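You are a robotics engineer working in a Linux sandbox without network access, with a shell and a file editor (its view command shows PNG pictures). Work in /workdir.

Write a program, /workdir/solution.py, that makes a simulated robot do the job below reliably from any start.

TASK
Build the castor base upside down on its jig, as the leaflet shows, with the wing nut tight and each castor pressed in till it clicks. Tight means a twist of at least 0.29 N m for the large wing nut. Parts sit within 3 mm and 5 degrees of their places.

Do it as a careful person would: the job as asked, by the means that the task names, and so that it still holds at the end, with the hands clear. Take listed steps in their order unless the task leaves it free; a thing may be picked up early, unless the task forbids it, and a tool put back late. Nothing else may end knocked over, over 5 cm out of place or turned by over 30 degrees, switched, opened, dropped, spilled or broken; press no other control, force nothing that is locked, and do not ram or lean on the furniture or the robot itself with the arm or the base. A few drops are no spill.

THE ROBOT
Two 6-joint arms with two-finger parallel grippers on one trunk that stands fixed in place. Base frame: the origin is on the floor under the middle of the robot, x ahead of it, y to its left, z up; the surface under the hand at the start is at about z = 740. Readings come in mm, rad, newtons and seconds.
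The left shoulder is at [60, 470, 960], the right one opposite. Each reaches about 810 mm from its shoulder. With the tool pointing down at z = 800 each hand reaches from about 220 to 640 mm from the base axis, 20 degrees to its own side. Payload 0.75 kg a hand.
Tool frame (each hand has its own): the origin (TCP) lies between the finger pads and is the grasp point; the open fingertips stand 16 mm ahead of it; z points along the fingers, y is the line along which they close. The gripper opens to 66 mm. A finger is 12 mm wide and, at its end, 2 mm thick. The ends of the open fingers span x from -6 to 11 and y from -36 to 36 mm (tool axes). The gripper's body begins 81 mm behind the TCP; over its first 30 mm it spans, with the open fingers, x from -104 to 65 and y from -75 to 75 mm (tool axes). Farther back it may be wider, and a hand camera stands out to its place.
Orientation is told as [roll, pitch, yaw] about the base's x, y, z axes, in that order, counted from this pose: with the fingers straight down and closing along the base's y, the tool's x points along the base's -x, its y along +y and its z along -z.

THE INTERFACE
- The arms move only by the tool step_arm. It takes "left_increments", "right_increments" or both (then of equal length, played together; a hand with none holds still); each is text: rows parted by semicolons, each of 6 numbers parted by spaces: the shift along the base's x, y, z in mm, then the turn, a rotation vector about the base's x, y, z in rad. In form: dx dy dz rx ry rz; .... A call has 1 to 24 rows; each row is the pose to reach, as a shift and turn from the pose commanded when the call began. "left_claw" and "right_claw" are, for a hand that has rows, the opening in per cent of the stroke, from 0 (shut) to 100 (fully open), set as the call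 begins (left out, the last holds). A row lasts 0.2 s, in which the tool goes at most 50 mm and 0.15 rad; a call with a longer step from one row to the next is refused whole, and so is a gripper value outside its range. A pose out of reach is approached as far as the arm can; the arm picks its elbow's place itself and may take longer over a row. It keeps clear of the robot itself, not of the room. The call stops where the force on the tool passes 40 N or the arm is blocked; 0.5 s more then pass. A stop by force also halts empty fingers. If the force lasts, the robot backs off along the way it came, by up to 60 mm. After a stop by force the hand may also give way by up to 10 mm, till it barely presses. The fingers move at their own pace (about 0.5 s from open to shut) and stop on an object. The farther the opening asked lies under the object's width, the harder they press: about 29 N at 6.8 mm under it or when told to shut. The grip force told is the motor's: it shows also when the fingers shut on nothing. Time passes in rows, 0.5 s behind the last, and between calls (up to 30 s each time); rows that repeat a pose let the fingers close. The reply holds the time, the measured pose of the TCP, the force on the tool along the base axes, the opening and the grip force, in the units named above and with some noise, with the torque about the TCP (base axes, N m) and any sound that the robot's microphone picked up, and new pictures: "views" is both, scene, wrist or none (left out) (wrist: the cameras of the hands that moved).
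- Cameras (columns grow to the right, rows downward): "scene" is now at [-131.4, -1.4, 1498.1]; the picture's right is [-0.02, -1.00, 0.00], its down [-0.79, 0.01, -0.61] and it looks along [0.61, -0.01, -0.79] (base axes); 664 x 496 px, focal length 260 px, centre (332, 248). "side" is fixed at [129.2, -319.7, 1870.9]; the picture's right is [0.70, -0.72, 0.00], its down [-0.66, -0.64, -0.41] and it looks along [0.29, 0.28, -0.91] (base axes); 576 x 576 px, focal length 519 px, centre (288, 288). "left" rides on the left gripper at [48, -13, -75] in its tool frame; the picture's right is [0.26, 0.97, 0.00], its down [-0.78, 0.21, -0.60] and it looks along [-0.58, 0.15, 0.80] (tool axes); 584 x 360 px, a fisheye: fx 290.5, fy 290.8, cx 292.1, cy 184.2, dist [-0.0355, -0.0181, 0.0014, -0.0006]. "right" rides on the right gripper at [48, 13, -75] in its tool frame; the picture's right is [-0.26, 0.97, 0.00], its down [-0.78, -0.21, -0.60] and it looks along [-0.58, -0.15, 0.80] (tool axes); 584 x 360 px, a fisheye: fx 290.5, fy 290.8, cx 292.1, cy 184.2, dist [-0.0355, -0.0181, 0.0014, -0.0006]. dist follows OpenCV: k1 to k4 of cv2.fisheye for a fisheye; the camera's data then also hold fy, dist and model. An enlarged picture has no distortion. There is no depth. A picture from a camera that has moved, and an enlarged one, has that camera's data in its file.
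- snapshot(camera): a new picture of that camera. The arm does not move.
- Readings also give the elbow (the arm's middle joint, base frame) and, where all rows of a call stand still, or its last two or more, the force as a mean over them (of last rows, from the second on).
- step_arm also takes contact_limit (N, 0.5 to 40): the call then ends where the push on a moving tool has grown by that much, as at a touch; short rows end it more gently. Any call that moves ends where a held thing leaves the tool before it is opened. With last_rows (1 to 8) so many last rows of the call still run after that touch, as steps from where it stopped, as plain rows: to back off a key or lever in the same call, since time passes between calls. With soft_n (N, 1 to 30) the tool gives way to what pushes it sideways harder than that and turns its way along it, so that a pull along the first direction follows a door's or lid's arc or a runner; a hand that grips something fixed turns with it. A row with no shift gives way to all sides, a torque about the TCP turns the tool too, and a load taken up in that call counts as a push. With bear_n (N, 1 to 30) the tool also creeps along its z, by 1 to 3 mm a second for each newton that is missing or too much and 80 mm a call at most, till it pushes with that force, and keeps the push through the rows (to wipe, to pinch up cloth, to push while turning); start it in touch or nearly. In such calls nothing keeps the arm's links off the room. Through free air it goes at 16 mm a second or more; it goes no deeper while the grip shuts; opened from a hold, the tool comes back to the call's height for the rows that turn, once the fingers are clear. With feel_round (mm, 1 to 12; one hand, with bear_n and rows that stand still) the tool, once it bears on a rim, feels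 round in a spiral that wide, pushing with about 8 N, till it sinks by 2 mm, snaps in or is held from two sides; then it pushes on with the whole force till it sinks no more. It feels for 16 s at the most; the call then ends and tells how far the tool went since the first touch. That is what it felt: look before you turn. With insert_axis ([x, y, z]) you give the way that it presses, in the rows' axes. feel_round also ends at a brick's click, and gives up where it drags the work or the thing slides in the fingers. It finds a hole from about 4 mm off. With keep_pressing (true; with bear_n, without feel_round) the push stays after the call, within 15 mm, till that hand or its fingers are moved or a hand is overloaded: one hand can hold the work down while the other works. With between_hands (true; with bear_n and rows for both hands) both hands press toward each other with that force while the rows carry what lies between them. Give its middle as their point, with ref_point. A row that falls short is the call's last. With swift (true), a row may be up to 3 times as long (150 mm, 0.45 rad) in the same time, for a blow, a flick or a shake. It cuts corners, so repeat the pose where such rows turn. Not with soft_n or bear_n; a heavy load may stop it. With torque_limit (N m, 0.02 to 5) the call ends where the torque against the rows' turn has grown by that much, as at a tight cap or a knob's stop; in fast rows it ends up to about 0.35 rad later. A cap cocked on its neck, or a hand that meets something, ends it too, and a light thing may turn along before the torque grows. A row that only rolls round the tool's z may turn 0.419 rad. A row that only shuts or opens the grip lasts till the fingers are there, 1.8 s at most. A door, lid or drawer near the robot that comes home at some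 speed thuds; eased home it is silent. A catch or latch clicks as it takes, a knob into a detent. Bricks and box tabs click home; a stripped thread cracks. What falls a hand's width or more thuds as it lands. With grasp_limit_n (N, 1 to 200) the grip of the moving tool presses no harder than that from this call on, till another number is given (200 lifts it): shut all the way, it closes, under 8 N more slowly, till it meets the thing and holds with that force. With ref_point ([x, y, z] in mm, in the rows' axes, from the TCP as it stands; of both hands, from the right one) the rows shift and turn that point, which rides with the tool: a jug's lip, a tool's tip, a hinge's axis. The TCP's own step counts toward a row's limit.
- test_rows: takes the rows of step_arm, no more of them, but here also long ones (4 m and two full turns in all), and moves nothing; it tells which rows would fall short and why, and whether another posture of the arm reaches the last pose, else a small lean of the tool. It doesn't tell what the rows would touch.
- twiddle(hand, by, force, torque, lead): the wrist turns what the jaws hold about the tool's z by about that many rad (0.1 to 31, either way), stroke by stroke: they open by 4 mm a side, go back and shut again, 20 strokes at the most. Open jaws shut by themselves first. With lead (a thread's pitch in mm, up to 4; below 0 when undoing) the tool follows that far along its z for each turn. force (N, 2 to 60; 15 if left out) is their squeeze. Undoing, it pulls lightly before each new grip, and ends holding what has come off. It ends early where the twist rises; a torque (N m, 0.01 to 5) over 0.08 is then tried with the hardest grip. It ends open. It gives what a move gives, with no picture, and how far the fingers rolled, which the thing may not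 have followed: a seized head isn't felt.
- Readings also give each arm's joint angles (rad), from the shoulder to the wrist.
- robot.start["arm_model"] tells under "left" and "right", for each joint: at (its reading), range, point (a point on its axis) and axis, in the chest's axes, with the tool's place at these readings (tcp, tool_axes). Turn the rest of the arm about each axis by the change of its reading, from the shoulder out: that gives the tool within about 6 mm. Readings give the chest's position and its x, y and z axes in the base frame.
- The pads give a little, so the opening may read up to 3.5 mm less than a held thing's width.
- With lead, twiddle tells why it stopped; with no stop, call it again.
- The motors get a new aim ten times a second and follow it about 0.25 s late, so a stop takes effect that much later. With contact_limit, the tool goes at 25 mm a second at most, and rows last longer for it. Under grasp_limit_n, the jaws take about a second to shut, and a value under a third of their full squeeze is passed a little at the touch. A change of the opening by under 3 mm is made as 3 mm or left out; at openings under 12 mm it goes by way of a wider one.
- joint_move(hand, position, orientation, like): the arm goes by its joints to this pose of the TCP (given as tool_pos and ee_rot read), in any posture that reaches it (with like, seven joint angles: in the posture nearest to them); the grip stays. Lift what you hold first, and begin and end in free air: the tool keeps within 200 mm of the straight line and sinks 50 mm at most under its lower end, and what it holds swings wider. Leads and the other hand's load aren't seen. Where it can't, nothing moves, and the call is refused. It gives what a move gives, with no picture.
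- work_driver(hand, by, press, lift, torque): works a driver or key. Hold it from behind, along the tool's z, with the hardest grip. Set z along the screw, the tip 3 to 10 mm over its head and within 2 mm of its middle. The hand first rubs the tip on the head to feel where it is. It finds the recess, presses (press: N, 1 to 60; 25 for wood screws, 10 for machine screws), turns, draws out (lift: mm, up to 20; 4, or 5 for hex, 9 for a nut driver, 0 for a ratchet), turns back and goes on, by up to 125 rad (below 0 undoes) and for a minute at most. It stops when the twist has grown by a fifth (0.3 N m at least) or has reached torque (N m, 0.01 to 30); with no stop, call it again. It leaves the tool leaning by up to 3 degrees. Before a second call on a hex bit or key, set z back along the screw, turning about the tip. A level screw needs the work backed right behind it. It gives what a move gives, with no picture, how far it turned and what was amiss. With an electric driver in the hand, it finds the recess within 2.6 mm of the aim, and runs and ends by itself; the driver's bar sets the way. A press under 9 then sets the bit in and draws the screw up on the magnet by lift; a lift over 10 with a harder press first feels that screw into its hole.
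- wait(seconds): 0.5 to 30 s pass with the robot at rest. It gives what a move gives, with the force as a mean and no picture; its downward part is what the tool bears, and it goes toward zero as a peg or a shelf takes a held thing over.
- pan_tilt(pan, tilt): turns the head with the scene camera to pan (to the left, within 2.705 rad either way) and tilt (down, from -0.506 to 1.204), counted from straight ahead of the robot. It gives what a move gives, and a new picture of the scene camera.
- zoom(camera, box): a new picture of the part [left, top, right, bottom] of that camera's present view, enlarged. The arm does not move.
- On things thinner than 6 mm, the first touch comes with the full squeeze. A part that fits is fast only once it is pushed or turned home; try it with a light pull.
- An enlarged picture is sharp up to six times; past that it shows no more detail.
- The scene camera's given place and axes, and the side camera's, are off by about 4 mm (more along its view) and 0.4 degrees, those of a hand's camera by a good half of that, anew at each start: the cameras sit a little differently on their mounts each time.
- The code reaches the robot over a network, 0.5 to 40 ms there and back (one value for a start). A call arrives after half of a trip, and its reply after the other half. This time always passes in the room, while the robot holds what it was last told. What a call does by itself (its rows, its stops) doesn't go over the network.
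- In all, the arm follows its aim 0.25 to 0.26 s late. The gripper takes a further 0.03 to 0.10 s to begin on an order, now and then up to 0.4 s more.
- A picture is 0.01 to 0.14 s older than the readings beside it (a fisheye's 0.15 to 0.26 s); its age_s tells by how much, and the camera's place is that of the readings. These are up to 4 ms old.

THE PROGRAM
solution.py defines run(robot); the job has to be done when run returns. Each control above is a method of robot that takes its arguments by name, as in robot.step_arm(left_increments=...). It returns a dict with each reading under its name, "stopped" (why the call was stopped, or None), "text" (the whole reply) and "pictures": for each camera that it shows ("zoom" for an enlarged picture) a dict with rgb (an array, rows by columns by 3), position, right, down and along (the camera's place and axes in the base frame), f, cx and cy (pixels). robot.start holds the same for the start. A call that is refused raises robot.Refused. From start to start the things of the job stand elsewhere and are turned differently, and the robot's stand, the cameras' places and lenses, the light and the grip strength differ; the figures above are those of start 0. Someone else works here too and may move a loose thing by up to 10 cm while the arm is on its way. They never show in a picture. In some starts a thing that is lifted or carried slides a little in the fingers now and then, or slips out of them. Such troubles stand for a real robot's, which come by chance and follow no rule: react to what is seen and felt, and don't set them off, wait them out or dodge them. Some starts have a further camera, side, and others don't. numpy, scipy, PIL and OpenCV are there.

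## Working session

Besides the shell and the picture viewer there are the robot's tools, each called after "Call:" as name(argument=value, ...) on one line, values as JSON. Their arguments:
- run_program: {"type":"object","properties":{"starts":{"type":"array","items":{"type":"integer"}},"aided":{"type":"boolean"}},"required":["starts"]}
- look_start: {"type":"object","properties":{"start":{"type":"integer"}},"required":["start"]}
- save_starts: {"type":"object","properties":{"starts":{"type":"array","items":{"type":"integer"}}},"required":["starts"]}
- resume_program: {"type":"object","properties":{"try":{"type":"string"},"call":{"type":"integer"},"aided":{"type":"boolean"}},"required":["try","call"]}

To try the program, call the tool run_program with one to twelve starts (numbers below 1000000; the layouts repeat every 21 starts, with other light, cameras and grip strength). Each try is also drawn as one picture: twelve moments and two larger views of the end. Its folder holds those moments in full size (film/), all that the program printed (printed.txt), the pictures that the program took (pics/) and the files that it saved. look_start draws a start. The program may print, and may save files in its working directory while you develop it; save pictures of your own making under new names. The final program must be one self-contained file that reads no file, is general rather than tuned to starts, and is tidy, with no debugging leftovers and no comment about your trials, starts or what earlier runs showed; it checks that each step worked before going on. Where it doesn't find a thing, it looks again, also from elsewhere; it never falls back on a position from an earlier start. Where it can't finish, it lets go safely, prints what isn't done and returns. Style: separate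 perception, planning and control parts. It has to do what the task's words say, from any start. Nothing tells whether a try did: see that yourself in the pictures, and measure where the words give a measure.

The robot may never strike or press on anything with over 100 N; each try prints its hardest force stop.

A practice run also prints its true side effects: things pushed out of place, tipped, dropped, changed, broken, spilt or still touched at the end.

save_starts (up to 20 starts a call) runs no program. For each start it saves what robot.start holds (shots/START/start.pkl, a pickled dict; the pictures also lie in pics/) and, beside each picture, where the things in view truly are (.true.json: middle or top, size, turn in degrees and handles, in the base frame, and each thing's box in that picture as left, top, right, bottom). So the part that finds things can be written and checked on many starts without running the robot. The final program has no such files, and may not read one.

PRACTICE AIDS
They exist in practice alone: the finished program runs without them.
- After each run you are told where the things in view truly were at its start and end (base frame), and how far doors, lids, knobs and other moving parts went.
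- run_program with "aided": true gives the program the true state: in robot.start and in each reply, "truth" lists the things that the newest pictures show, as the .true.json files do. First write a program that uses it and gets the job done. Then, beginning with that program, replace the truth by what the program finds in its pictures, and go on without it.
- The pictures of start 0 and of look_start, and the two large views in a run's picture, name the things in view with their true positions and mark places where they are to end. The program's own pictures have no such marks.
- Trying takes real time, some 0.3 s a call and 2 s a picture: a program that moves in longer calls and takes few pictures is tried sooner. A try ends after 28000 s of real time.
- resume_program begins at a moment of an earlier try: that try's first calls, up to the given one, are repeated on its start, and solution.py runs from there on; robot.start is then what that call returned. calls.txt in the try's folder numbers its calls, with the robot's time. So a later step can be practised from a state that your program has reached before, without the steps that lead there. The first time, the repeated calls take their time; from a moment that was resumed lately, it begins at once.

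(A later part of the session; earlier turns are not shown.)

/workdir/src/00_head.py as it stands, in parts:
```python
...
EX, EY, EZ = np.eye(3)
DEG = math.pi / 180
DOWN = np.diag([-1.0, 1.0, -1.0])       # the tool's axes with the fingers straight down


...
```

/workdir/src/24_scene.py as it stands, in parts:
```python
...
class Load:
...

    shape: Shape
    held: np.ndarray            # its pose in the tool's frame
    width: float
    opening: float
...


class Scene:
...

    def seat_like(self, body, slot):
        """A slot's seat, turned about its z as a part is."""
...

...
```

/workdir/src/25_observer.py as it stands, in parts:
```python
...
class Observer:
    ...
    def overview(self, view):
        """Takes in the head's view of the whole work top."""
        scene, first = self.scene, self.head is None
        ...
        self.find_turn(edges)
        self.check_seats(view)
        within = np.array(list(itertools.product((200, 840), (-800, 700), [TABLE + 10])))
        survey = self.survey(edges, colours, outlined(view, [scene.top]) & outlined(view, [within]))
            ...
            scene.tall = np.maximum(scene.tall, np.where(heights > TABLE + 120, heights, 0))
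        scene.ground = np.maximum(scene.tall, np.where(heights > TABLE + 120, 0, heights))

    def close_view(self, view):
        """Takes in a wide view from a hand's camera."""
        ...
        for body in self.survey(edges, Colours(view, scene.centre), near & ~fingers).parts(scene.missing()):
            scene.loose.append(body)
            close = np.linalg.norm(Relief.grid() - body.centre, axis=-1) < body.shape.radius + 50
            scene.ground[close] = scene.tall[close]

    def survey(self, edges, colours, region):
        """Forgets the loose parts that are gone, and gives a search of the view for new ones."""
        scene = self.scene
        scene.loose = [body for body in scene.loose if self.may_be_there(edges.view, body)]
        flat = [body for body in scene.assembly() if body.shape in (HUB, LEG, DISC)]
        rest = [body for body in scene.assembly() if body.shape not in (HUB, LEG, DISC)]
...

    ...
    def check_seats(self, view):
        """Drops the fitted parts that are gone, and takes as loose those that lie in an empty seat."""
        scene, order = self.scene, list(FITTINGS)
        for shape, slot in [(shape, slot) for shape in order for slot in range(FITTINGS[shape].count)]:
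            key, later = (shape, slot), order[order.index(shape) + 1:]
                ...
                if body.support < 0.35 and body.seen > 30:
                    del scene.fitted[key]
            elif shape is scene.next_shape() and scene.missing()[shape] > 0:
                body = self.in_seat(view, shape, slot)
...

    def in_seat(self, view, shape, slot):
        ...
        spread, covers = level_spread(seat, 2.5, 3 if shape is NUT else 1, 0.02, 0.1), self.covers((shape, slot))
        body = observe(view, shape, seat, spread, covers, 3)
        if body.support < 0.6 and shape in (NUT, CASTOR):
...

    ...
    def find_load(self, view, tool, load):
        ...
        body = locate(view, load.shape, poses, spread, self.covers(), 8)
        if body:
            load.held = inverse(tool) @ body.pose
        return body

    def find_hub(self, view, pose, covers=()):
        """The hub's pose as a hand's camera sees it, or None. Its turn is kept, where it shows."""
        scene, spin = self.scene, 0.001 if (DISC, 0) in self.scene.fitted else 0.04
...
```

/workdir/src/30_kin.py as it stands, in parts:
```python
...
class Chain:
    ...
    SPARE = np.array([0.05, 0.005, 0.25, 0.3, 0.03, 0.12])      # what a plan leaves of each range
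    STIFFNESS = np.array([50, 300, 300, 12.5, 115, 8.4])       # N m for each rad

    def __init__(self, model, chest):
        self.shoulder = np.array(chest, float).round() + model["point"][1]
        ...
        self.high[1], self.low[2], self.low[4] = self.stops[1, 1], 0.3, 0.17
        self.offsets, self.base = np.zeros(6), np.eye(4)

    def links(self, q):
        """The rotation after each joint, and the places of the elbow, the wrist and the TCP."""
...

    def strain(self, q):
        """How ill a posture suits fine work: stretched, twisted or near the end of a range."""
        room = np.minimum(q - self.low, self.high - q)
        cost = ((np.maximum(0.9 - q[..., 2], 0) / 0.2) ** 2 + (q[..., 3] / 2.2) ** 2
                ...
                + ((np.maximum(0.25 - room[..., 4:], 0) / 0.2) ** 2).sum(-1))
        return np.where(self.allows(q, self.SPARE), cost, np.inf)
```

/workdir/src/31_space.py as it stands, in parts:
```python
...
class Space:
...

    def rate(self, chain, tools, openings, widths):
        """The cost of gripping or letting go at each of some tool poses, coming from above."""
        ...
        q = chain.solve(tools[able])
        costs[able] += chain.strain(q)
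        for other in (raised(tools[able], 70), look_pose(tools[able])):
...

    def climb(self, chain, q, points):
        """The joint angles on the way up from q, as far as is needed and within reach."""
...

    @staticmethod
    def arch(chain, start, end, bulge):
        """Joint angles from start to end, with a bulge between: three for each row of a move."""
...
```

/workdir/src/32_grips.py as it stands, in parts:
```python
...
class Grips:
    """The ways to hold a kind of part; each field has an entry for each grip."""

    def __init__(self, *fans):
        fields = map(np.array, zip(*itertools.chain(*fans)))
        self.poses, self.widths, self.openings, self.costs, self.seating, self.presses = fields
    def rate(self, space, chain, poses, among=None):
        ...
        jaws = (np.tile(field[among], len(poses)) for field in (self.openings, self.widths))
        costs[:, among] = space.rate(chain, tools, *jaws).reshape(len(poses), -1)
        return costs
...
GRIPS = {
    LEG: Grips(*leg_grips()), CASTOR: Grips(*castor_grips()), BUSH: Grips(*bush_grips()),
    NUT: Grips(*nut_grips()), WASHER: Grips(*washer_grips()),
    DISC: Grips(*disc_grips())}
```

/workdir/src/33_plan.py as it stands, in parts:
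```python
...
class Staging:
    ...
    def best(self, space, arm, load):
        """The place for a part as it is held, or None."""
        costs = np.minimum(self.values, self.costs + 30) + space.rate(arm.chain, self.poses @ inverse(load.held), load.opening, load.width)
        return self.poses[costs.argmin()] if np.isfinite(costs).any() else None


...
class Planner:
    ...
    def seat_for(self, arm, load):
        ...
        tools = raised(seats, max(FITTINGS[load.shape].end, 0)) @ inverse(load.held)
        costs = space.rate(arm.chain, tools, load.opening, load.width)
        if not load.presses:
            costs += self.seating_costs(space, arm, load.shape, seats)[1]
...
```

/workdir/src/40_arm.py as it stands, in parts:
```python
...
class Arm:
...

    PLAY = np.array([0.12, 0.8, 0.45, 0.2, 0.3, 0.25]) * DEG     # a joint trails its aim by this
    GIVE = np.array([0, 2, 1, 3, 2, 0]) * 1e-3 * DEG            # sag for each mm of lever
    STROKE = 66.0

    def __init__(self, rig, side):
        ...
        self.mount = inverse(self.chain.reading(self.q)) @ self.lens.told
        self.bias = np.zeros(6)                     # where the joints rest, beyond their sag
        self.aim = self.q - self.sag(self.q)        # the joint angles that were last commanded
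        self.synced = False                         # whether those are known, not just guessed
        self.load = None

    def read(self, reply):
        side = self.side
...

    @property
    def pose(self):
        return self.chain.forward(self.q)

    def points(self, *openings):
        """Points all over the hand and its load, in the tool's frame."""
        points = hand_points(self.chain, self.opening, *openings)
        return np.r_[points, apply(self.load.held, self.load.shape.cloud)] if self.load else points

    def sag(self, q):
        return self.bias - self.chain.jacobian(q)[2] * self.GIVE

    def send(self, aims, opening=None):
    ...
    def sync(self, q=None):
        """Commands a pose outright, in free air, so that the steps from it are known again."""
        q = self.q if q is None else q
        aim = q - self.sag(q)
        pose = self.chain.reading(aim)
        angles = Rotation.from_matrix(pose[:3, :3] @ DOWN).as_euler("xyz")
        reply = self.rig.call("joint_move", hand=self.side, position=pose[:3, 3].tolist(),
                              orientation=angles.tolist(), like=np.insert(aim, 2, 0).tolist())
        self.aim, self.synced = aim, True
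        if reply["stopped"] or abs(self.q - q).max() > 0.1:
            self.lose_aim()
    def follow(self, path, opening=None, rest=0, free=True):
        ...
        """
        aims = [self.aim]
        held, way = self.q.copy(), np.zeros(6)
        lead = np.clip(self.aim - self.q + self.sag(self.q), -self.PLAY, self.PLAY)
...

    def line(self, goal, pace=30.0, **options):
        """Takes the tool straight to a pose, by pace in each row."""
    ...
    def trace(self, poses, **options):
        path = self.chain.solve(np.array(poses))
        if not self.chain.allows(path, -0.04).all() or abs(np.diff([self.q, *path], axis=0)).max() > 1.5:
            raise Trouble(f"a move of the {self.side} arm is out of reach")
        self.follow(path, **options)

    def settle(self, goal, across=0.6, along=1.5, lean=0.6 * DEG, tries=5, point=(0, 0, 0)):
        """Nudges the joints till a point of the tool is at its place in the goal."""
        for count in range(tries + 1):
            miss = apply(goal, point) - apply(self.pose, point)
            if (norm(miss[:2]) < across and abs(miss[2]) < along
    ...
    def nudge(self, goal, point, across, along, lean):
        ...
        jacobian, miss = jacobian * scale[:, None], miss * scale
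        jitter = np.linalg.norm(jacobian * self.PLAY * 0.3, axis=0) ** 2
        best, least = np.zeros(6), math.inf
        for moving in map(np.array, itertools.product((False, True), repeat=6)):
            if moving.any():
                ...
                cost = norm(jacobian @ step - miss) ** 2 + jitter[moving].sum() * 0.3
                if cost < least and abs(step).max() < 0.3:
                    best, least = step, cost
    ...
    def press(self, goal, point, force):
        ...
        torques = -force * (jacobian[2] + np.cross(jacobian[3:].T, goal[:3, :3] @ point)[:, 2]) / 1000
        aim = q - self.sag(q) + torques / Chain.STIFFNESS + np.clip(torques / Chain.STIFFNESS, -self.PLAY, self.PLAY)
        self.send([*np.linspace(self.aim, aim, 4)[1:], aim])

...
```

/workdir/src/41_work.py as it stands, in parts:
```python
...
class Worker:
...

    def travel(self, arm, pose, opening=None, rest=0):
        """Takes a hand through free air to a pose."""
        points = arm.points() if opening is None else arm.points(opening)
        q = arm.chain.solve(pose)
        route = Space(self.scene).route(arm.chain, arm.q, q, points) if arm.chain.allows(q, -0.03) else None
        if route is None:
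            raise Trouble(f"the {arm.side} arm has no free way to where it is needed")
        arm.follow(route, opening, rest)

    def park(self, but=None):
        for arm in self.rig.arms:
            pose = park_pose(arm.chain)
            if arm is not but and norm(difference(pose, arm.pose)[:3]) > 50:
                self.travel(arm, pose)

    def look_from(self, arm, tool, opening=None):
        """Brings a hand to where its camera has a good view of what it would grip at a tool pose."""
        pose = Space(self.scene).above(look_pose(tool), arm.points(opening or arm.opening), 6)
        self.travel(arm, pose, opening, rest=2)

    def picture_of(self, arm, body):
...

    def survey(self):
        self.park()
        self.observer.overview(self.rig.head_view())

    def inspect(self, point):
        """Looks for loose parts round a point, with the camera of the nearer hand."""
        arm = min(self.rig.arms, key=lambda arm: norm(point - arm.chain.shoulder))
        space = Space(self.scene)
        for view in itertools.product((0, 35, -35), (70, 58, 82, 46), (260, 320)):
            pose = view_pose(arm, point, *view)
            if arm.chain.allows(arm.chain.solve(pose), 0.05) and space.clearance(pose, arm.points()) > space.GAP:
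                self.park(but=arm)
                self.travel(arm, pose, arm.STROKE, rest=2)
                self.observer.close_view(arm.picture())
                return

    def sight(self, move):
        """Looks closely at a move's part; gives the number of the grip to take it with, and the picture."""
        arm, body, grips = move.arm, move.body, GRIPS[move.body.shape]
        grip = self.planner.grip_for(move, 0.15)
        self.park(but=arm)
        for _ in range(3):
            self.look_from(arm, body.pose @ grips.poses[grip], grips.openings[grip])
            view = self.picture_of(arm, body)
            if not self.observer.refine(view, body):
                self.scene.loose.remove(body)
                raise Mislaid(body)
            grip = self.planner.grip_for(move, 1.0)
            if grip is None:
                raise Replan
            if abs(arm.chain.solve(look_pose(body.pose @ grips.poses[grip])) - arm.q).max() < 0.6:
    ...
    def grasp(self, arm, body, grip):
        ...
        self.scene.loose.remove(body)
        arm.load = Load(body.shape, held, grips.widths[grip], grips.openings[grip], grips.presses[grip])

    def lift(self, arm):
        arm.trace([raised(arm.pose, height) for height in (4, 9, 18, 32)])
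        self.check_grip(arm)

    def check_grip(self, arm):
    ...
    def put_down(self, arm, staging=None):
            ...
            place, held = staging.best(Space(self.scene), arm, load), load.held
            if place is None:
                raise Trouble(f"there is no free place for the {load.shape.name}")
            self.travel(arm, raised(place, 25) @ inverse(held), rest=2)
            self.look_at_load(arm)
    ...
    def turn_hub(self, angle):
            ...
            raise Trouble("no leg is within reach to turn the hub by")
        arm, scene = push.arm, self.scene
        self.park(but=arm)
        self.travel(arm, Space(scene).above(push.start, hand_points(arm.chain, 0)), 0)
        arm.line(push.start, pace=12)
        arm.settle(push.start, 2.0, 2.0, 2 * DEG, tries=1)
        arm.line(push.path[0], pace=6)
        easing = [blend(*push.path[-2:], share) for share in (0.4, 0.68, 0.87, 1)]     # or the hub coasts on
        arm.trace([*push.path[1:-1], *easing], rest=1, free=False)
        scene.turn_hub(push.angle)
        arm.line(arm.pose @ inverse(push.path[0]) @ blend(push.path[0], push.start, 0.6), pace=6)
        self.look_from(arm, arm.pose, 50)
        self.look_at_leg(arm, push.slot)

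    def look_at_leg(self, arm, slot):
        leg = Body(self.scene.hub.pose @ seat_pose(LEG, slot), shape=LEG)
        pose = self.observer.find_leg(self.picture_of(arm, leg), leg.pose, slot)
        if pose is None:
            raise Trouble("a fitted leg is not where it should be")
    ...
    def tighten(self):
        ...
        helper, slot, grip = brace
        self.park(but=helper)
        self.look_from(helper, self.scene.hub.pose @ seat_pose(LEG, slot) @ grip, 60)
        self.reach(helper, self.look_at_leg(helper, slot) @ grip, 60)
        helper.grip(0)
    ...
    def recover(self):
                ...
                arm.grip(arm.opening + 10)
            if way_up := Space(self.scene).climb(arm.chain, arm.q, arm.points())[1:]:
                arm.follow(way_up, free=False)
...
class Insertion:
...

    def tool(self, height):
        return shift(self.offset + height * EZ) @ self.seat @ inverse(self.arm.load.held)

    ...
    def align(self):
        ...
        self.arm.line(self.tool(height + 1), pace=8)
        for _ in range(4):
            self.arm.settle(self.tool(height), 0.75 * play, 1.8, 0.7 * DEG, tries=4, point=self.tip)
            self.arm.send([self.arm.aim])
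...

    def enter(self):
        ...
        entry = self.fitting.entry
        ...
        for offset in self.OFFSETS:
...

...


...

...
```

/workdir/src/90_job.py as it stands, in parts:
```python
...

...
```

```bash
cd /workdir && cp -r src /tmp/src_before && python3 - <<'EOF'
import re
def sub(f,a,b,c=1):
    s=open('src/'+f).read(); assert s.count(a)>=1,(f,a); assert c!=1 or s.count(a)==1,(f,a,s.count(a)); open('src/'+f,'w').write(s.replace(a,b))
# ---- chain
sub('30_kin.py','''    STIFFNESS = np.array([50, 300, 300, 12.5, 115, 8.4])       # N m for each rad
''','''    STIFFNESS = np.array([50, 300, 300, 12.5, 115, 8.4])        # N m for each rad
    MASSES = np.array([0.82, 1.12, 0.44])   # kg, as if at the elbow, the wrist and the TCP
''')
sub('30_kin.py','''        self.offsets, self.base = np.zeros(6), np.eye(4)
''','''        self.offsets, self.base = np.zeros(6), np.eye(4)
        self.strength = 14.0                # the burden (N m) under which the shoulder can just rise
''')
sub('30_kin.py','''    def strain(self, q):
        """How ill a posture suits fine work: stretched, twisted or near the end of a range."""
''','''    def burden(self, q, mass):
        """The torque on the shoulder from the weight of the arm and of a mass in its hand."""
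        turns, *places = self.links(q)
        levers = ((np.array(places) - self.shoulder) * turns[0][..., 0]).sum(-1)
        return GRAVITY * (self.MASSES + [0, 0, mass]) @ levers

    def reserve(self, q, mass):
        return self.strength - self.burden(q, mass)

    def within_strength(self, path, mass):
        """A path of joint angles on which the other joints stand in for a shoulder too weak to rise."""
        path, weights = np.array(path), np.array([1, 1, 1, 20, 20, 20])
        for last, q in zip(path, path[1:]):
            if q[1] < last[1] and self.reserve(last, mass) < 0:
                goal, q[:] = self.reading(q), last
                for _ in range(3):
                    slopes = self.jacobian(q) * [1, 0, 1, 1, 1, 1] * weights[:, None]
                    q += np.linalg.lstsq(slopes, difference(goal, self.reading(q)) * weights, rcond=None)[0]
        return path

    def strain(self, q, mass=0.0):
        """How ill a posture suits fine work: stretched, twisted, burdened or near the end of a range."""
''')
sub('30_kin.py','''        return np.where(self.allows(q, self.SPARE), cost, np.inf)''','''        if mass > 0.1:
            cost += np.clip((0.8 - self.reserve(q, mass)) / 0.45, 0, 1.8) ** 2
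        return np.where(self.allows(q, self.SPARE), cost, np.inf)''')
sub('00_head.py','''DEG = math.pi / 180
''','''DEG = math.pi / 180
GRAVITY = 9.81e-3                       # N m for each kg on a lever of 1 mm
''')
# ---- space
sub('31_space.py','def rate(self, chain, tools, openings, widths):','def rate(self, chain, tools, openings, widths, mass):')
sub('31_space.py','costs[able] += chain.strain(q)','costs[able] += chain.strain(q, mass)')
s=open('src/31_space.py').read()
a=s.index('    def climb('); b=s.index('    @staticmethod\n    def arch')
s=s[:a]+'''    def climb(self, chain, q, points, mass=0.0):
        """The joint angles on the way up from q, as far as is needed and within reach."""
        pose, path = chain.forward(q), [q]
        rise = self.above(pose, points)[2, 3] - pose[2, 3]
        for height in np.linspace(0, rise, 1 + math.ceil((rise - 2) / 28))[1:]:
            higher = chain.within_strength([path[-1], chain.solve(raised(pose, height))], mass)[1]
            if not chain.allows(higher) or abs(higher - path[-1]).max() > 0.6:
                break
            path.append(higher)
        return path

    def route(self, chain, start, end, points, mass):
        """Joint angles from start to end: up, across as low as is safe, and down; or None."""
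        up, down = self.climb(chain, start, points, mass), self.climb(chain, end, points)
        ends = np.array([up[-1], down[-1]])
        spare = np.clip(chain.reserve(up[-1], mass) - 0.1, 0.3, 1.2)       # wherever the shoulder rises
        for margin in (self.MARGIN, 4, 0):
            least = min(self.GAP - 6, self.clearance(chain.forward(ends), points, margin).min() - 4)
            for path in self.crossings(chain, *ends) if least > 0 else ():
                rising = path[:-1][np.diff(path[:, 1]) < 0]
                if (chain.allows(path[1:-1], -0.05).all() and (chain.reserve(rising, mass) > spare).all()
                        and self.clearance(chain.forward(path), points, margin).min() > least):
                    return [*up[1:], *path[3::3], *down[-2::-1]]
        return None

    def crossings(self, chain, start, end):
        """The ways across, the lowest first. The last ones tuck the hand in sideways to ease the shoulder."""
        for lift, fold in self.DETOURS:
            yield self.arch(chain, start, end, np.array([0, -lift, fold, 0, 0, 0]))
        for side in sorted((1, -1), key=lambda side: -side * start[3]):
            tucking = start[None]
            for joint, angle in ((2, min(start[2], 0.63)), (3, 1.45 * side), (4, 2.0)):
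                goal = np.where(np.arange(6) == joint, angle, tucking[-1])
                tucking = np.r_[tucking, self.arch(chain, tucking[-1], goal, 0)[1:]]
            for lift, fold in self.DETOURS[::3]:
                yield np.r_[tucking, self.arch(chain, tucking[-1], end, np.array([0, -lift, fold, 0, 0, 0]))[1:]]

'''+s[b:]
open('src/31_space.py','w').write(s)
# ---- grips
sub('32_grips.py','''    """The ways to hold a kind of part; each field has an entry for each grip."""

    def __init__(self, *fans):
''','''    """The ways to hold a kind of part of some mass (kg); the other fields have an entry for each grip."""

    def __init__(self, *fans, mass=0.0):
        self.mass = mass
''')
sub('32_grips.py','space.rate(chain, tools, *jaws)','space.rate(chain, tools, *jaws, self.mass)')
sub('32_grips.py','''    LEG: Grips(*leg_grips()), CASTOR: Grips(*castor_grips()), BUSH: Grips(*bush_grips()),
    NUT: Grips(*nut_grips()), WASHER: Grips(*washer_grips()),
    DISC: Grips(*disc_grips())}''','''    LEG: Grips(*leg_grips(), mass=0.25), DISC: Grips(*disc_grips(), mass=0.4), WASHER: Grips(*washer_grips()),
    NUT: Grips(*nut_grips()), BUSH: Grips(*bush_grips()), CASTOR: Grips(*castor_grips(), mass=0.06)}''')
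# ---- plan
sub('33_plan.py','''        """The place for a part as it is held, or None."""
        costs = np.minimum(self.values, self.costs + 30) + space.rate(arm.chain, self.poses @ inverse(load.held), load.opening, load.width)
        return self.poses[costs.argmin()] if np.isfinite(costs).any() else None
''','''        """The place for a part as it is held; where there is none, the one that it came from."""
        costs = space.rate(arm.chain, self.poses @ inverse(load.held), load.opening, load.width, arm.mass)
        costs += np.minimum(self.values, self.costs + 30)
        return self.poses[costs.argmin()] if np.isfinite(costs).any() else load.origin
''')
sub('33_plan.py','''        costs = space.rate(arm.chain, tools, load.opening, load.width)
''','''        costs = space.rate(arm.chain, tools, load.opening, load.width, arm.mass)
        costs[np.isin(slots, [self.scene.slot_near(body) for body in self.scene.riders()])] = NEVER
''')
sub('24_scene.py','''    held: np.ndarray            # its pose in the tool's frame
''','''    origin: np.ndarray          # the pose that it was taken from
    held: np.ndarray            # its pose in the tool's frame
''')
sub('24_scene.py','''    def seat_like(self''','''    def riders(self):
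        """The loose parts that seem to sit in a seat."""
        return [body for body in self.loose if self.slot_near(body) is not None]

    def seat_like(self''')
# ---- arm
sub('40_arm.py','''    PLAY = np.array([0.12, 0.8, 0.45, 0.2, 0.3, 0.25]) * DEG     # a joint trails its aim by this
    GIVE = np.array([0, 2, 1, 3, 2, 0]) * 1e-3 * DEG            # sag for each mm of lever
''','''    PLAY = np.array([0.05, 0.15, 0.35, 0.1, 0.15, 0.12]) * DEG      # of the joints' friction
    GIVE = np.array([0, 2, 1, 3, 2, 0]) * 1e-3 * DEG                # sag for each mm of lever
    STALL = 4.2 * DEG           # the lag of a shoulder that is too weak to rise
''')
sub('40_arm.py','''        self.bias = np.zeros(6)                     # where the joints rest, beyond their sag
''','''        self.load = None
        self.bias = np.zeros(6)                     # where the joints rest, beyond their sag
''')
sub('40_arm.py','''        self.synced = False                         # whether those are known, not just guessed
        self.load = None
''','''        self.synced = False                         # whether those are known, not just guessed
''')
sub('40_arm.py','''    def points(self, *openings):''','''    @property
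    def mass(self):
        return GRIPS[self.load.shape].mass if self.load else 0.0

    @property
    def reserve(self):
        return self.chain.reserve(self.q, self.mass)

    def points(self, *openings):''')
sub('40_arm.py','''        return self.bias - self.chain.jacobian(q)[2] * self.GIVE
''','''        return self.bias - self.chain.jacobian(q)[2] * (self.GIVE + GRAVITY * self.mass / Chain.STIFFNESS)

    def play(self, q):
        """By how much each joint trails its aim. The shoulder's friction grows with its burden."""
        return self.PLAY * [1, 1 + abs(self.chain.burden(q, self.mass)) / 2, 1, 1, 1, 1]
''')
sub('40_arm.py','''        q = self.q if q is None else q
        aim = q - self.sag(q)
        pose = self.chain.reading(aim)
        angles = Rotation.from_matrix(pose[:3, :3] @ DOWN).as_euler("xyz")
        reply = self.rig.call("joint_move", hand=self.side, position=pose[:3, 3].tolist(),
                              orientation=angles.tolist(), like=np.insert(aim, 2, 0).tolist())
        self.aim, self.synced = aim, True
''','''        q = self.q if q is None else q
        aim = q - self.sag(q) + self.bias
        pose = self.chain.reading(aim)
        angles = Rotation.from_matrix(pose[:3, :3] @ DOWN).as_euler("xyz")
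        reply = self.rig.call("joint_move", hand=self.side, position=pose[:3, 3].tolist(),
                              orientation=angles.tolist(), like=np.insert(aim, 2, 0).tolist())
        self.aim, self.bias, self.synced = aim, np.zeros(6), True
''')
s=open('src/40_arm.py').read()
a=s.index('        aims = [self.aim]\n'); b=s.index('    def line(self, goal')
s=s[:a]+'''        aims, play = [self.aim], self.play(self.q)
        held, way = self.q.copy(), np.zeros(6)
        lead = np.clip(self.aim - self.q + self.sag(self.q), -play, play)
        for goal in path:
            way, play = np.where(abs(goal - held) > 0.04 * DEG, np.sign(goal - held), 0), self.play(goal)
            held, lead = np.where(way, goal, held), np.where(way, way * play, lead * 0.5)
            aims += self.rows_between(aims[-1], goal - self.sag(goal) + lead)
        self.send(aims[1:] + aims[-1:] * rest, opening)
        lag = self.q - self.aim
        if lag[1] + lag[2] / 2 > self.STALL and self.reserve < 1.5:
            self.chain.strength -= max(self.reserve + 0.1, 0)
            self.sync()
        elif free:
            trailing = self.sag(self.q) - lag
            expected = np.where(way, way * play, np.clip(trailing, -play, play))
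            step = np.clip((expected - trailing) * 0.55, -0.4 * DEG, 0.4 * DEG)
            self.bias = np.clip(self.bias + step, -2 * DEG, 2 * DEG)

    def rows_between(self, old, new):
        """Aims from old to new, so many that no row is too long. A burdened shoulder rises slowly."""
        rate = max(0.012, (self.chain.reserve(np.array([old, new]), self.mass).min() - 0.3) / 20)
        count = max(1, math.ceil((old - new)[1] / rate))
        while True:
            aims = np.linspace(old, new, count + 1)
            poses = self.chain.reading(aims)
            steps = np.array([difference(a, b) for a, b in zip(poses[1:], poses)])
            excess = max(np.linalg.norm(steps[:, :3], axis=1).max() / 48,
                         np.linalg.norm(steps[:, 3:], axis=1).max() / 0.145,
                         abs(new - old).max() / count / 0.25)
            if excess <= 1:
                return list(aims[1:])
            count = max(count + 1, int(count * excess))

'''+s[b:]
open('src/40_arm.py','w').write(s)
sub('40_arm.py','''        path = self.chain.solve(np.array(poses))
        if not self.chain.allows(path, -0.04).all() or abs(np.diff([self.q, *path], axis=0)).max() > 1.5:
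            raise Trouble(f"a move of the {self.side} arm is out of reach")
        self.follow(path, **options)
''','''        path = self.chain.within_strength([self.q, *self.chain.solve(np.array(poses))], self.mass)
        if not self.chain.allows(path[1:], -0.04).all() or abs(np.diff(path, axis=0)).max() > 1.5:
            raise Trouble(f"a move of the {self.side} arm is out of reach")
        self.follow(path[1:], **options)
''')
sub('40_arm.py','''        for count in range(tries + 1):
''','''        lean *= 4 if self.reserve < 0 else 1
        for count in range(tries + 1):
''')
sub('40_arm.py','''        jitter = np.linalg.norm(jacobian * self.PLAY * 0.3, axis=0) ** 2
        best, least = np.zeros(6), math.inf
''','''        jitter = np.linalg.norm(jacobian * (self.play(self.q) * 0.25 + 0.025 * DEG), axis=0) ** 2
        best, least, weak = np.zeros(6), math.inf, self.reserve < 0
''')
sub('40_arm.py','if cost < least and abs(step).max() < 0.3:','if cost < least and abs(step).max() < 0.3 and not (weak and step[1] < 0):')
sub('40_arm.py','''        aim = q - self.sag(q) + torques / Chain.STIFFNESS + np.clip(torques / Chain.STIFFNESS, -self.PLAY, self.PLAY)
''','''        flex, play = torques / Chain.STIFFNESS, self.play(q)
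        aim = q - self.sag(q) + flex + np.clip(flex, -play, play)
''')
EOF
grep -n "PLAY" src/*.py
```

```text
src/40_arm.py:30:    PLAY = np.array([0.05, 0.15, 0.35, 0.1, 0.15, 0.12]) * DEG      # of the joints' friction
src/40_arm.py:77:        return self.PLAY * [1, 1 + abs(self.chain.burden(q, self.mass)) / 2, 1, 1, 1, 1]
```

```bash
cd /workdir && python3 - <<'EOF'
def sub(f,a,b,c=1):
    s=open('src/'+f).read(); assert s.count(a)>=1,(f,a); assert c!=1 or s.count(a)==1,(f,a,s.count(a)); open('src/'+f,'w').write(s.replace(a,b))
def between(f,a,b,new):
    s=open('src/'+f).read(); assert s.count(a)==1,(a,s.count(a)); i=s.index(a); j=s.index(b,i); open('src/'+f,'w').write(s[:i]+new+s[j:])
W='41_work.py'
between(W,'    def travel(','    def park(','''    def travel(self, arm, pose, opening=None, rest=0):
        """Takes a hand through free air to a pose, and keeps it still there for some rows."""
        chain, points = arm.chain, arm.points() if opening is None else arm.points(opening)
        q = chain.solve(pose)
        resync = norm(difference(pose, arm.pose)[:3]) > 150 and chain.allows(q, 0.04)
        for _ in range(2):
            route = Space(self.scene).route(chain, arm.q, q, points, arm.mass) if chain.allows(q, -0.03) else None
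            if route is None:
                raise Trouble(f"the {arm.side} arm has no free way to where it is needed")
            arm.follow(route, opening, 0 if resync else rest)
            if abs(arm.q - q).max() < 0.12:
                break
        else:
            raise Trouble(f"the {arm.side} arm does not get to where it is needed")
        if resync:
            with contextlib.suppress(Trouble):
                arm.sync(q)
            arm.send([arm.aim] * rest)

''')
between(W,'    def survey(','    def sight(self, move','''    def survey(self):
        """Looks over the work top with the head, and from close by at fitted parts that it misses."""
        self.park()
        view, gone = self.rig.head_view(), []
        for shape, slot in self.observer.overview(view):
            seat = (self.scene.hub.pose @ seat_pose(shape, slot))[:3, 3]
            arm = self.approach(seat)
            if arm and not self.observer.confirm(arm.picture(field(seat, 70)), shape, slot):
                gone.append(self.scene.fitted.pop((shape, slot)))
        if gone:
            self.observer.overview(view)

    def approach(self, point):
        """Brings a hand to where its camera has a wide view of a point; gives the arm, or None."""
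        arm = min(self.rig.arms, key=lambda arm: norm(point - arm.chain.shoulder))
        space = Space(self.scene)
        for view in itertools.product((0, 35, -35), (70, 58, 82, 46), (260, 320)):
            pose = view_pose(arm, point, *view)
            if arm.chain.allows(arm.chain.solve(pose), 0.05) and space.clearance(pose, arm.points()) > space.GAP:
                self.park(but=arm)
                self.travel(arm, pose, arm.STROKE, rest=2)
                return arm
        return None

    def inspect(self, point):
        """Looks for loose parts round a point, with the camera of the nearer hand."""
        if arm := self.approach(point):
            self.observer.close_view(arm.picture())

''')
sub(W,'arm.load = Load(body.shape, held, grips.widths[grip]','arm.load = Load(body.shape, body.pose, held, grips.widths[grip]')
sub(W,'''        arm.trace([raised(arm.pose, height) for height in (4, 9, 18, 32)])
        self.check_grip(arm)
''','''        start = arm.pose
        for _ in range(2):
            if difference(arm.pose, start)[2] < 14:
                arm.trace([raised(arm.pose, height) for height in (4, 9, 18, 32)])
        self.check_grip(arm)
''')
sub(W,'''            if place is None:
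                raise Trouble(f"there is no free place for the {load.shape.name}")
''','')
between(W,'        arm, scene = push.arm, self.scene\n','    def look_at_leg(','''        arm, scene = push.arm, self.scene
        riders = {body: inverse(scene.hub.pose) @ body.pose for body in scene.riders()}
        self.park(but=arm)
        self.travel(arm, Space(scene).above(push.start, hand_points(arm.chain, 0)), 0)
        arm.line(push.start, pace=12)
        arm.settle(push.start, 2.0, 2.0, 2 * DEG, tries=1)
        arm.line(push.path[0], pace=6)
        arm.trace(push.path[1:], rest=1, free=False)
        scene.turn_hub(push.angle)
        for body, pose in riders.items():
            body.pose = scene.hub.pose @ pose
        arm.line(arm.pose @ inverse(push.path[0]) @ blend(push.path[0], push.start, 0.6), pace=6)
        self.travel(arm, Space(scene).above(look_pose(arm.pose), arm.points(50), 6))
        arm.grip(50)
        self.look_at_leg(arm, push.slot)

''')
sub(W,'''        self.park(but=helper)
        helper.grip(60)
''','''        self.park(but=helper)
        helper.grip(60)
''')
sub(W,'Space(self.scene).climb(arm.chain, arm.q, arm.points())[1:]','Space(self.scene).climb(arm.chain, arm.q, arm.points(), arm.mass)[1:]')
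sub(W,'''        for _ in range(4):
            self.arm.settle(self.tool(height)''','''        for _ in range(3):
            self.arm.settle(self.tool(height)''')
between(W,'    def enter(self):','    def press(self):','''    def enter(self):
        """Gets the leading end into the mouth. Where it lands on the rim it is slid in, or offered anew."""
        entry, drift = self.fitting.entry, np.zeros(3)
        depth = max(self.fitting.end, entry - 10)
        for offset in self.OFFSETS:
            self.offset = offset * self.fitting.play - drift
            self.align()
            self.arm.line(self.tool(depth), pace=4, rest=1, free=False)
            self.offset = np.zeros(3)
            seen = self.look()
            drift = np.clip(drift + self.miss * [0.5, 0.5, 0], -2, 2)
            for _ in range(2):
                if seen and not self.entered and norm(self.miss[:2]) < 5:
                    self.slide(depth)
                    seen = self.look()
            if self.entered:
                return
            self.arm.line(raised(self.arm.pose, entry + 6 - self.miss[2]), pace=6)
            if not seen:
                self.sight()
        raise Trouble(f"the {self.shape.name} does not go into its seat")

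    def slide(self, depth):
        """Sweeps the leading end over the mouth; the farther sideways, since the arm is softest that way."""
        miss, tool = self.miss * [1, 1, 0], self.tool(depth)
        sideways = unit(np.cross(EZ, self.mouth - self.arm.chain.shoulder))
        sweep = -unit(miss + 2 * sideways * (miss @ sideways)) * (norm(miss) + 3.5)
        self.arm.trace([shift(sweep * share) @ tool for share in (0.4, 0.7, 1, 1, 0.3, -0.4, 0)], rest=1, free=False)

''')
sub(W,'''    def tool(self, height):
        return shift(self.offset''','''    @property
    def entered(self):
        entry, miss = self.fitting.entry, self.miss
        if entry < 5:
            return miss[2] < entry + 0.5 and norm(miss[:2]) < 3
        return miss[2] < max(entry - 4, 3) and norm(miss[:2]) < 8

    def tool(self, height):
        return shift(self.offset''')
O='25_observer.py'
sub(O,'''        """Takes in the head's view of the whole work top."""''','''        """Takes in the head's view of the whole work top; gives the fitted parts that it does not show."""''')
sub(O,'''        self.check_seats(view)
''','''        doubted = self.check_seats(view)
''')
sub(O,'''        scene.ground = np.maximum(scene.tall, np.where(heights > TABLE + 120, 0, heights))
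''','''        scene.ground = np.maximum(scene.tall, np.where(heights > TABLE + 120, 0, heights))
        return doubted
''')
sub(O,'''        """Drops the fitted parts that are gone, and takes as loose those that lie in an empty seat."""
        scene, order = self.scene, list(FITTINGS)
''','''        """Takes the parts that lie in an empty seat as loose; gives the fitted ones that seem to be gone."""
        scene, order, doubted = self.scene, list(FITTINGS), []
''')
sub(O,'''                    del scene.fitted[key]
''','''                    doubted.append(key)
''')
sub(O,'''                    scene.loose.append(body)

    def in_seat(self, view, shape, slot):''','''                    scene.loose.append(body)
        return doubted

    def confirm(self, view, shape, slot):
        """Whether a picture from a hand's camera shows a fitted part in its seat."""
        self.find_support(view, shape, slot, self.scene.hub.pose @ support_pose(shape, slot))
        return self.in_seat(view, shape, slot).support > 0.45

    def in_seat(self, view, shape, slot):''')
sub(O,'body = observe(view, shape, seat, spread, covers, 3)','body = observe(view, shape, seat, spread, covers, 4)')
sub(O,'''        if body:
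            load.held = inverse(tool) @ body.pose
        return body
''','''        if body:
            steady = observe(view, load.shape, poses[0], spread / 16, self.covers(), widths=(3, 2, 1.3, 1, 1))
            body = steady if steady.evidence > 0.9 * body.evidence else body
            load.held = inverse(tool) @ body.pose
        return body
''')
J='90_job.py'
between(J,'        sitting = [body for body','        elif others:','''        sitting = [body for body in scene.riders() if body.shape is shape]
        blocking = scene.in_the_way() if shape is LEG else []
        others = [body for body in blocking if body not in bodies]
        if sitting and (move := planner.fitting_move(sitting)):
            self.carry_out(move, shape)
''')
sub(J,'blocking = [body for body in self.scene.in_the_way() if self.scene.slot_near(body) is None]','blocking = [body for body in self.scene.in_the_way() if body not in self.scene.riders()]')
sub(J,'''        elif abs(scene.turned) > 2.5 * DEG:
            self.turn_hub(-scene.turned)
''','''        elif abs(scene.turned) > (2.5 + 0.5 * self.returns) * DEG:
            self.returns += 1
            self.turn_hub(-scene.turned)
''')
sub(J,'''        self.steps = self.troubles = 0
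''','''        self.steps = self.troubles = 0
        self.returns = 0            # the pushes so far to turn the hub back as it stood
''')
EOF
sed -n 1,200p src/11_parts.py | grep -n "BUSH_TOP\|FLANGE\|SOCKET_TOP\|STEM\b" | head; ls runs/029_start21/o | sed 's/.*_\(find\|refine\|seated\|over\|close\)/\1/' | sort | uniq -c
```

```text
54:LEG_SEAT, SOCKET, SOCKET_TOP = 122.5, 72.0, 38.4    # a leg's middle from the stud; along and up a leg
71:    leg.ring(16.93, SOCKET_TOP, base=socket)
72:    leg.ring(9.45, SOCKET_TOP, outward=-1, base=socket)
74:    leg.wall(16.93, 3.8, SOCKET_TOP, socket)
75:    leg.drum(16.93, 0, SOCKET_TOP, socket)
83:STEM, AXLE = 21.3, np.array([14.1, 0.0, 29.0])      # a castor's stem length and its axle's middle
89:    castor.wall(5.02, 1.6 - STEM, 0)
90:    castor.ring(3.4, -STEM, -1)
91:    castor.ring(5.02, 1.6 - STEM, -1)
92:    castor.drum(5.02, 1 - STEM, 0, sides=10)
      6 find_leg.pkl
    125 find_load.pkl
     12 find_nut.pkl
     20 find_released.pkl
    117 find_support.pkl
     10 overview.pkl
     21 refine.pkl
     30 seated_slot.pkl
```

```bash
cd /workdir && python3 - <<'EOF'
def sub(f,a,b,c=1):
    s=open('src/'+f).read(); assert s.count(a)==1,(f,a,s.count(a)); open('src/'+f,'w').write(s.replace(a,b))
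sub('90_job.py','''abs(scene.turned) > (2.5 + 0.5 * self.returns) * DEG:''','''abs(scene.turned) > 2.5 * DEG and self.returns < 8:''')
EOF
cat > dev/r_load.py <<'EOF'
# replay find_load chains: r_load.py run [shape]
import lib,glob
from lib import *
np.set_printoptions(precision=1,suppress=True,linewidth=200,formatter={'float':lambda x:'%4.1f'%x})
if 'ring' in sys.argv: BUSH.ring(5.3,BUSH_TOP-1.2,outward=-1)
for run in sys.argv[1].split(','):
  last=None; jumps={'old':[],'new':[]}
  for f in sorted(glob.glob(f'/workdir/runs/{run}/o/*find_load.pkl')):
    o,view,(tool,load)=fetch(f)
    if load.shape.name!=sys.argv[2]: continue
    tip=FITTINGS[load.shape].tip; old=load.held.copy()
    fresh=last is None or int(f.split('/')[-1][:4])-last[0]>22 
    if not fresh: load.held=last[1]; jumps['old'].append(norm(apply(old,tip)-apply(last[2],tip)))
    before=load.held.copy(); b=o.find_load(view,tool,load)
    if not fresh: jumps['new'].append(norm(apply(before,tip)-apply(load.held,tip)))
    if '-v' in sys.argv: print(f[-18:-14],'NEW' if fresh else '   ','s%.2f n%d'%(b.support,b.seen) if b else 'LOST','tip',apply(load.held,tip),'z',load.held[:3,2]*57.3,'| old tip',apply(old,tip),old[:3,2]*57.3)
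    last=(int(f.split('/')[-1][:4]),load.held.copy(),old)
  print(run,{k:(np.round(np.percentile(v,[50,75,90,100]),2).tolist()) for k,v in jumps.items() if v})
EOF
cd dev; export OMP_NUM_THREADS=1; python3 -c "
from lib import *
print({s.name:(f.entry,f.end) for s,f in FITTINGS.items()})"; (python3 r_load.py 029_start21,029_start28,029_start37 bush > /tmp/a.txt & python3 r_load.py 029_start21,029_start28,029_start37 bush ring > /tmp/b.txt; wait); cat /tmp/a.txt /tmp/b.txt
```

```text
{'leg': (40, -5), 'clamp disc': (27.0, -3), 'washer': (11.0, 5.5), 'wing nut': (2, -4), 'bush': (22.3, 6), 'castor': (21.3, 0)}
029_start21 {'old': [0.14, 1.38, 4.43, 22.55], 'new': [0.04, 0.22, 0.45, 20.9]}
029_start28 {'old': [0.26, 1.09, 2.58, 8.09], 'new': [0.15, 0.46, 2.35, 8.57]}
029_start37 {'old': [0.3, 1.27, 5.45, 36.99], 'new': [0.02, 0.25, 4.27, 16.46]}
029_start21 {'old': [0.14, 1.38, 4.43, 22.55], 'new': [0.04, 0.22, 0.45, 20.9]}
029_start28 {'old': [0.26, 1.09, 2.58, 8.09], 'new': [0.15, 0.46, 2.35, 8.57]}
029_start37 {'old': [0.3, 1.27, 5.45, 36.99], 'new': [0.02, 0.25, 4.27, 16.46]}
```

```bash
cd /workdir/dev; export OMP_NUM_THREADS=1; python3 r_load.py 029_start28,029_start37 bush -v | cut -c1-150
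```

```text
0075 NEW s0.63 n147 tip [11.6  0.0 34.0] z [-16.1 -0.0 -55.0] | old tip [10.8 -0.0 33.7] [-15.8  0.1 -55.1]
1001 NEW s0.68 n130 tip [ 3.8  0.0 34.6] z [-0.1 -0.1 -57.3] | old tip [ 3.4 -0.1 34.4] [-0.1  0.1 -57.3]
1005     s0.73 n130 tip [ 3.8  0.0 34.6] z [-0.1 -0.0 -57.3] | old tip [ 3.8  0.1 34.6] [-0.1 -0.1 -57.3]
1007     s0.72 n114 tip [ 3.7  0.0 34.6] z [ 0.0 -0.0 -57.3] | old tip [ 3.8  0.0 34.6] [-0.1 -0.0 -57.3]
1021     s0.63 n129 tip [ 3.2  0.1 35.2] z [ 0.2 -0.2 -57.3] | old tip [ 3.6  0.5 35.7] [ 0.4 -0.9 -57.3]
1028     s0.64 n128 tip [ 3.0  0.1 35.6] z [ 0.3 -0.4 -57.3] | old tip [ 3.0  0.2 35.5] [ 0.4 -0.6 -57.3]
1034     s0.66 n128 tip [ 3.0  0.2 35.6] z [ 0.3 -0.4 -57.3] | old tip [ 3.0  0.1 35.6] [ 0.3 -0.5 -57.3]
1036     s0.65 n111 tip [ 2.6  0.1 35.8] z [ 1.1 -0.4 -57.3] | old tip [ 3.0  0.2 35.6] [ 0.3 -0.5 -57.3]
1049     s0.68 n149 tip [10.9 -0.0 33.8] z [-16.3  0.0 -54.9] | old tip [10.9  0.1 33.6] [-16.0 -0.1 -55.0]
1053     s0.64 n149 tip [10.9  0.0 33.8] z [-16.4  0.0 -54.9] | old tip [10.9 -0.0 33.8] [-16.3  0.0 -54.9]
1055     s0.67 n118 tip [10.8  0.0 33.8] z [-16.0 -0.0 -55.0] | old tip [10.9  0.0 33.8] [-16.4  0.0 -54.9]
1079 NEW s0.63 n140 tip [ 8.2  0.0 34.4] z [-8.6 -0.1 -56.7] | old tip [ 7.2 -0.0 33.0] [-8.1  0.1 -56.7]
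1084     s0.65 n141 tip [ 8.3 -0.0 34.4] z [-8.8 -0.0 -56.6] | old tip [ 8.2  0.0 34.4] [-8.6 -0.1 -56.7]
1086     s0.65 n115 tip [ 6.7  0.1 34.4] z [-5.7 -0.4 -57.0] | old tip [ 8.3 -0.0 34.4] [-8.8  0.0 -56.6]
1091     s0.65 n120 tip [ 6.4  0.3 34.4] z [-5.0 -0.9 -57.1] | old tip [ 6.4  0.6 34.5] [-5.1 -1.5 -57.1]
1093     s0.68 n115 tip [ 6.3  0.4 34.4] z [-4.8 -1.2 -57.1] | old tip [ 6.5  0.6 34.2] [-5.1 -1.5 -57.1]
1109     s0.68 n147 tip [10.3 -0.1 35.1] z [-16.0  0.2 -55.0] | old tip [10.3  0.3 34.8] [-15.9 -0.4 -55.0]
1115     s0.67 n147 tip [10.3 -0.1 35.1] z [-16.1  0.2 -55.0] | old tip [10.2 -0.1 35.1] [-16.0  0.3 -55.0]
1118     s0.68 n147 tip [10.3 -0.1 35.1] z [-16.1  0.2 -55.0] | old tip [10.3 -0.1 35.1] [-16.1  0.3 -55.0]
1121     s0.66 n147 tip [10.3 -0.1 35.1] z [-16.1  0.2 -55.0] | old tip [10.3 -0.1 35.1] [-16.1  0.3 -55.0]
1123     s0.69 n116 tip [10.0 -0.1 35.3] z [-15.6  0.2 -55.1] | old tip [10.3 -0.1 35.1] [-16.1  0.3 -55.0]
029_start28 {'old': [0.26, 1.09, 2.58, 8.09], 'new': [0.15, 0.46, 2.35, 8.57]}
0062 NEW s0.63 n140 tip [ 7.8  0.0 34.6] z [-8.6 -0.1 -56.7] | old tip [ 7.0 -0.1 34.5] [-8.4  0.1 -56.7]
0078     s0.63 n130 tip [ 2.2 -0.5 36.0] z [-0.1  1.1 -57.3] | old tip [ 3.0 -0.1 36.2] [-0.2  0.1 -57.3]
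0097     s0.69 n143 tip [ 9.9  0.4 34.8] z [-15.6 -0.9 -55.1] | old tip [ 8.9  0.1 35.1] [-15.4 -0.1 -55.2]
0734 NEW s0.62 n128 tip [ 3.1  0.1 35.6] z [ 0.3 -0.1 -57.3] | old tip [ 3.5  0.1 35.5] [ 0.5 -0.1 -57.3]
0738     s0.62 n128 tip [ 3.1  0.1 35.6] z [ 0.4 -0.1 -57.3] | old tip [ 3.1  0.1 35.7] [ 0.3 -0.1 -57.3]
0740     s0.62 n112 tip [ 3.0  0.0 35.6] z [ 0.6 -0.0 -57.3] | old tip [ 3.1  0.1 35.6] [ 0.4 -0.1 -57.3]
0756     s0.67 n130 tip [ 3.7  0.2 35.7] z [-0.0 -0.4 -57.3] | old tip [ 2.7  0.2 35.6] [ 0.3 -0.3 -57.3]
0761     s0.69 n129 tip [ 3.7  0.2 35.6] z [-0.0 -0.6 -57.3] | old tip [ 3.7  0.3 35.6] [-0.0 -0.6 -57.3]
0763     s0.69 n113 tip [ 3.6  0.3 35.6] z [ 0.2 -0.7 -57.3] | old tip [ 3.7  0.2 35.6] [-0.0 -0.5 -57.3]
0780     s0.61 n129 tip [ 4.1  0.3 36.1] z [-0.0 -0.8 -57.3] | old tip [ 5.2  0.0 35.6] [-0.2 -0.0 -57.3]
0787     s0.63 n129 tip [ 4.0  0.3 36.2] z [-0.0 -0.8 -57.3] | old tip [ 4.1  0.3 36.0] [-0.0 -0.8 -57.3]
0789     s0.64 n112 tip [ 3.5  0.4 36.4] z [ 1.1 -0.9 -57.3] | old tip [ 4.0  0.3 36.1] [ 0.0 -0.9 -57.3]
0806     LOST tip [ 3.5  0.4 36.4] z [ 1.1 -0.9 -57.3] | old tip [20.2 -0.0 31.6] [-37.0  0.1 -43.8]
0813     LOST tip [ 3.5  0.4 36.4] z [ 1.1 -0.9 -57.3] | old tip [19.3  0.4 31.8] [-37.1 -0.9 -43.6]
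0817     LOST tip [ 3.5  0.4 36.4] z [ 1.1 -0.9 -57.3] | old tip [19.4  0.3 31.7] [-37.1 -0.7 -43.6]
0819     LOST tip [ 3.5  0.4 36.4] z [ 1.1 -0.9 -57.3] | old tip [19.4  0.3 31.7] [-37.2 -0.7 -43.5]
0827     LOST tip [ 3.5  0.4 36.4] z [ 1.1 -0.9 -57.3] | old tip [19.5  0.4 31.6] [-37.3 -0.7 -43.5]
0833     LOST tip [ 3.5  0.4 36.4] z [ 1.1 -0.9 -57.3] | old tip [19.4  0.3 31.7] [-37.3 -0.7 -43.5]
0835     LOST tip [ 3.5  0.4 36.4] z [ 1.1 -0.9 -57.3] | old tip [19.4  0.3 31.7] [-37.3 -0.8 -43.5]
0843     LOST tip [ 3.5  0.4 36.4] z [ 1.1 -0.9 -57.3] | old tip [19.5  0.3 31.6] [-37.4 -0.8 -43.4]
0847     LOST tip [ 3.5  0.4 36.4] z [ 1.1 -0.9 -57.3] | old tip [19.4  0.3 31.8] [-37.4 -0.8 -43.4]
0849     s0.66 n122 tip [19.3  0.3 31.9] z [-37.3 -0.8 -43.5] | old tip [19.5  0.3 31.6] [-37.4 -0.7 -43.4]
0901 NEW s0.57 n134 tip [28.5 -3.0 19.8] z [-56.2  7.9 -7.6] | old tip [27.4  0.1 19.3] [-56.4 -0.2 -10.2]
0903     s0.58 n135 tip [28.5 -3.1 19.9] z [-56.2  8.1 -7.8] | old tip [28.5 -3.0 19.8] [-56.2  7.9 -7.6]
0924     LOST tip [28.5 -3.1 19.9] z [-56.2  8.1 -7.8] | old tip [-6.0 -0.1 32.9] [23.4  0.1 -52.3]
0929     LOST tip [28.5 -3.1 19.9] z [-56.2  8.1 -7.8] | old tip [-6.3  0.1 33.3] [24.8 -0.2 -51.7]
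0931     LOST tip [28.5 -3.1 19.9] z [-56.2  8.1 -7.8] | old tip [-6.4  0.2 33.3] [24.9 -0.6 -51.6]
029_start37 {'old': [0.3, 1.27, 5.45, 36.99], 'new': [0.02, 0.25, 4.27, 16.46]}
```

```bash
cd /workdir/dev; export OMP_NUM_THREADS=1; python3 - <<'EOF'
import lib,glob
from lib import *
ims=[]
for f in ['029_start28/o/1084','029_start28/o/1086','029_start37/o/0789','029_start37/o/0756']:
    o,view,(tool,load)=fetch(f'/workdir/runs/{f}_find_load.pkl'); b=o.find_load(view,tool,load)
    c=view.project(b.centre).astype(int); im=overlay(view,[b]); r=110
    for x in(view.rgb,im): ims.append(cv2.resize(cv2.getRectSubPix(np.ascontiguousarray(x),(2*r,2*r),(float(c[0]),float(c[1]))),(400,400),interpolation=cv2.INTER_CUBIC))
cv2.imwrite('/workdir/viz/a.png',np.vstack([np.hstack(ims[0::2]),np.hstack(ims[1::2])])[...,::-1])
EOF
```

```text
(no output)
```

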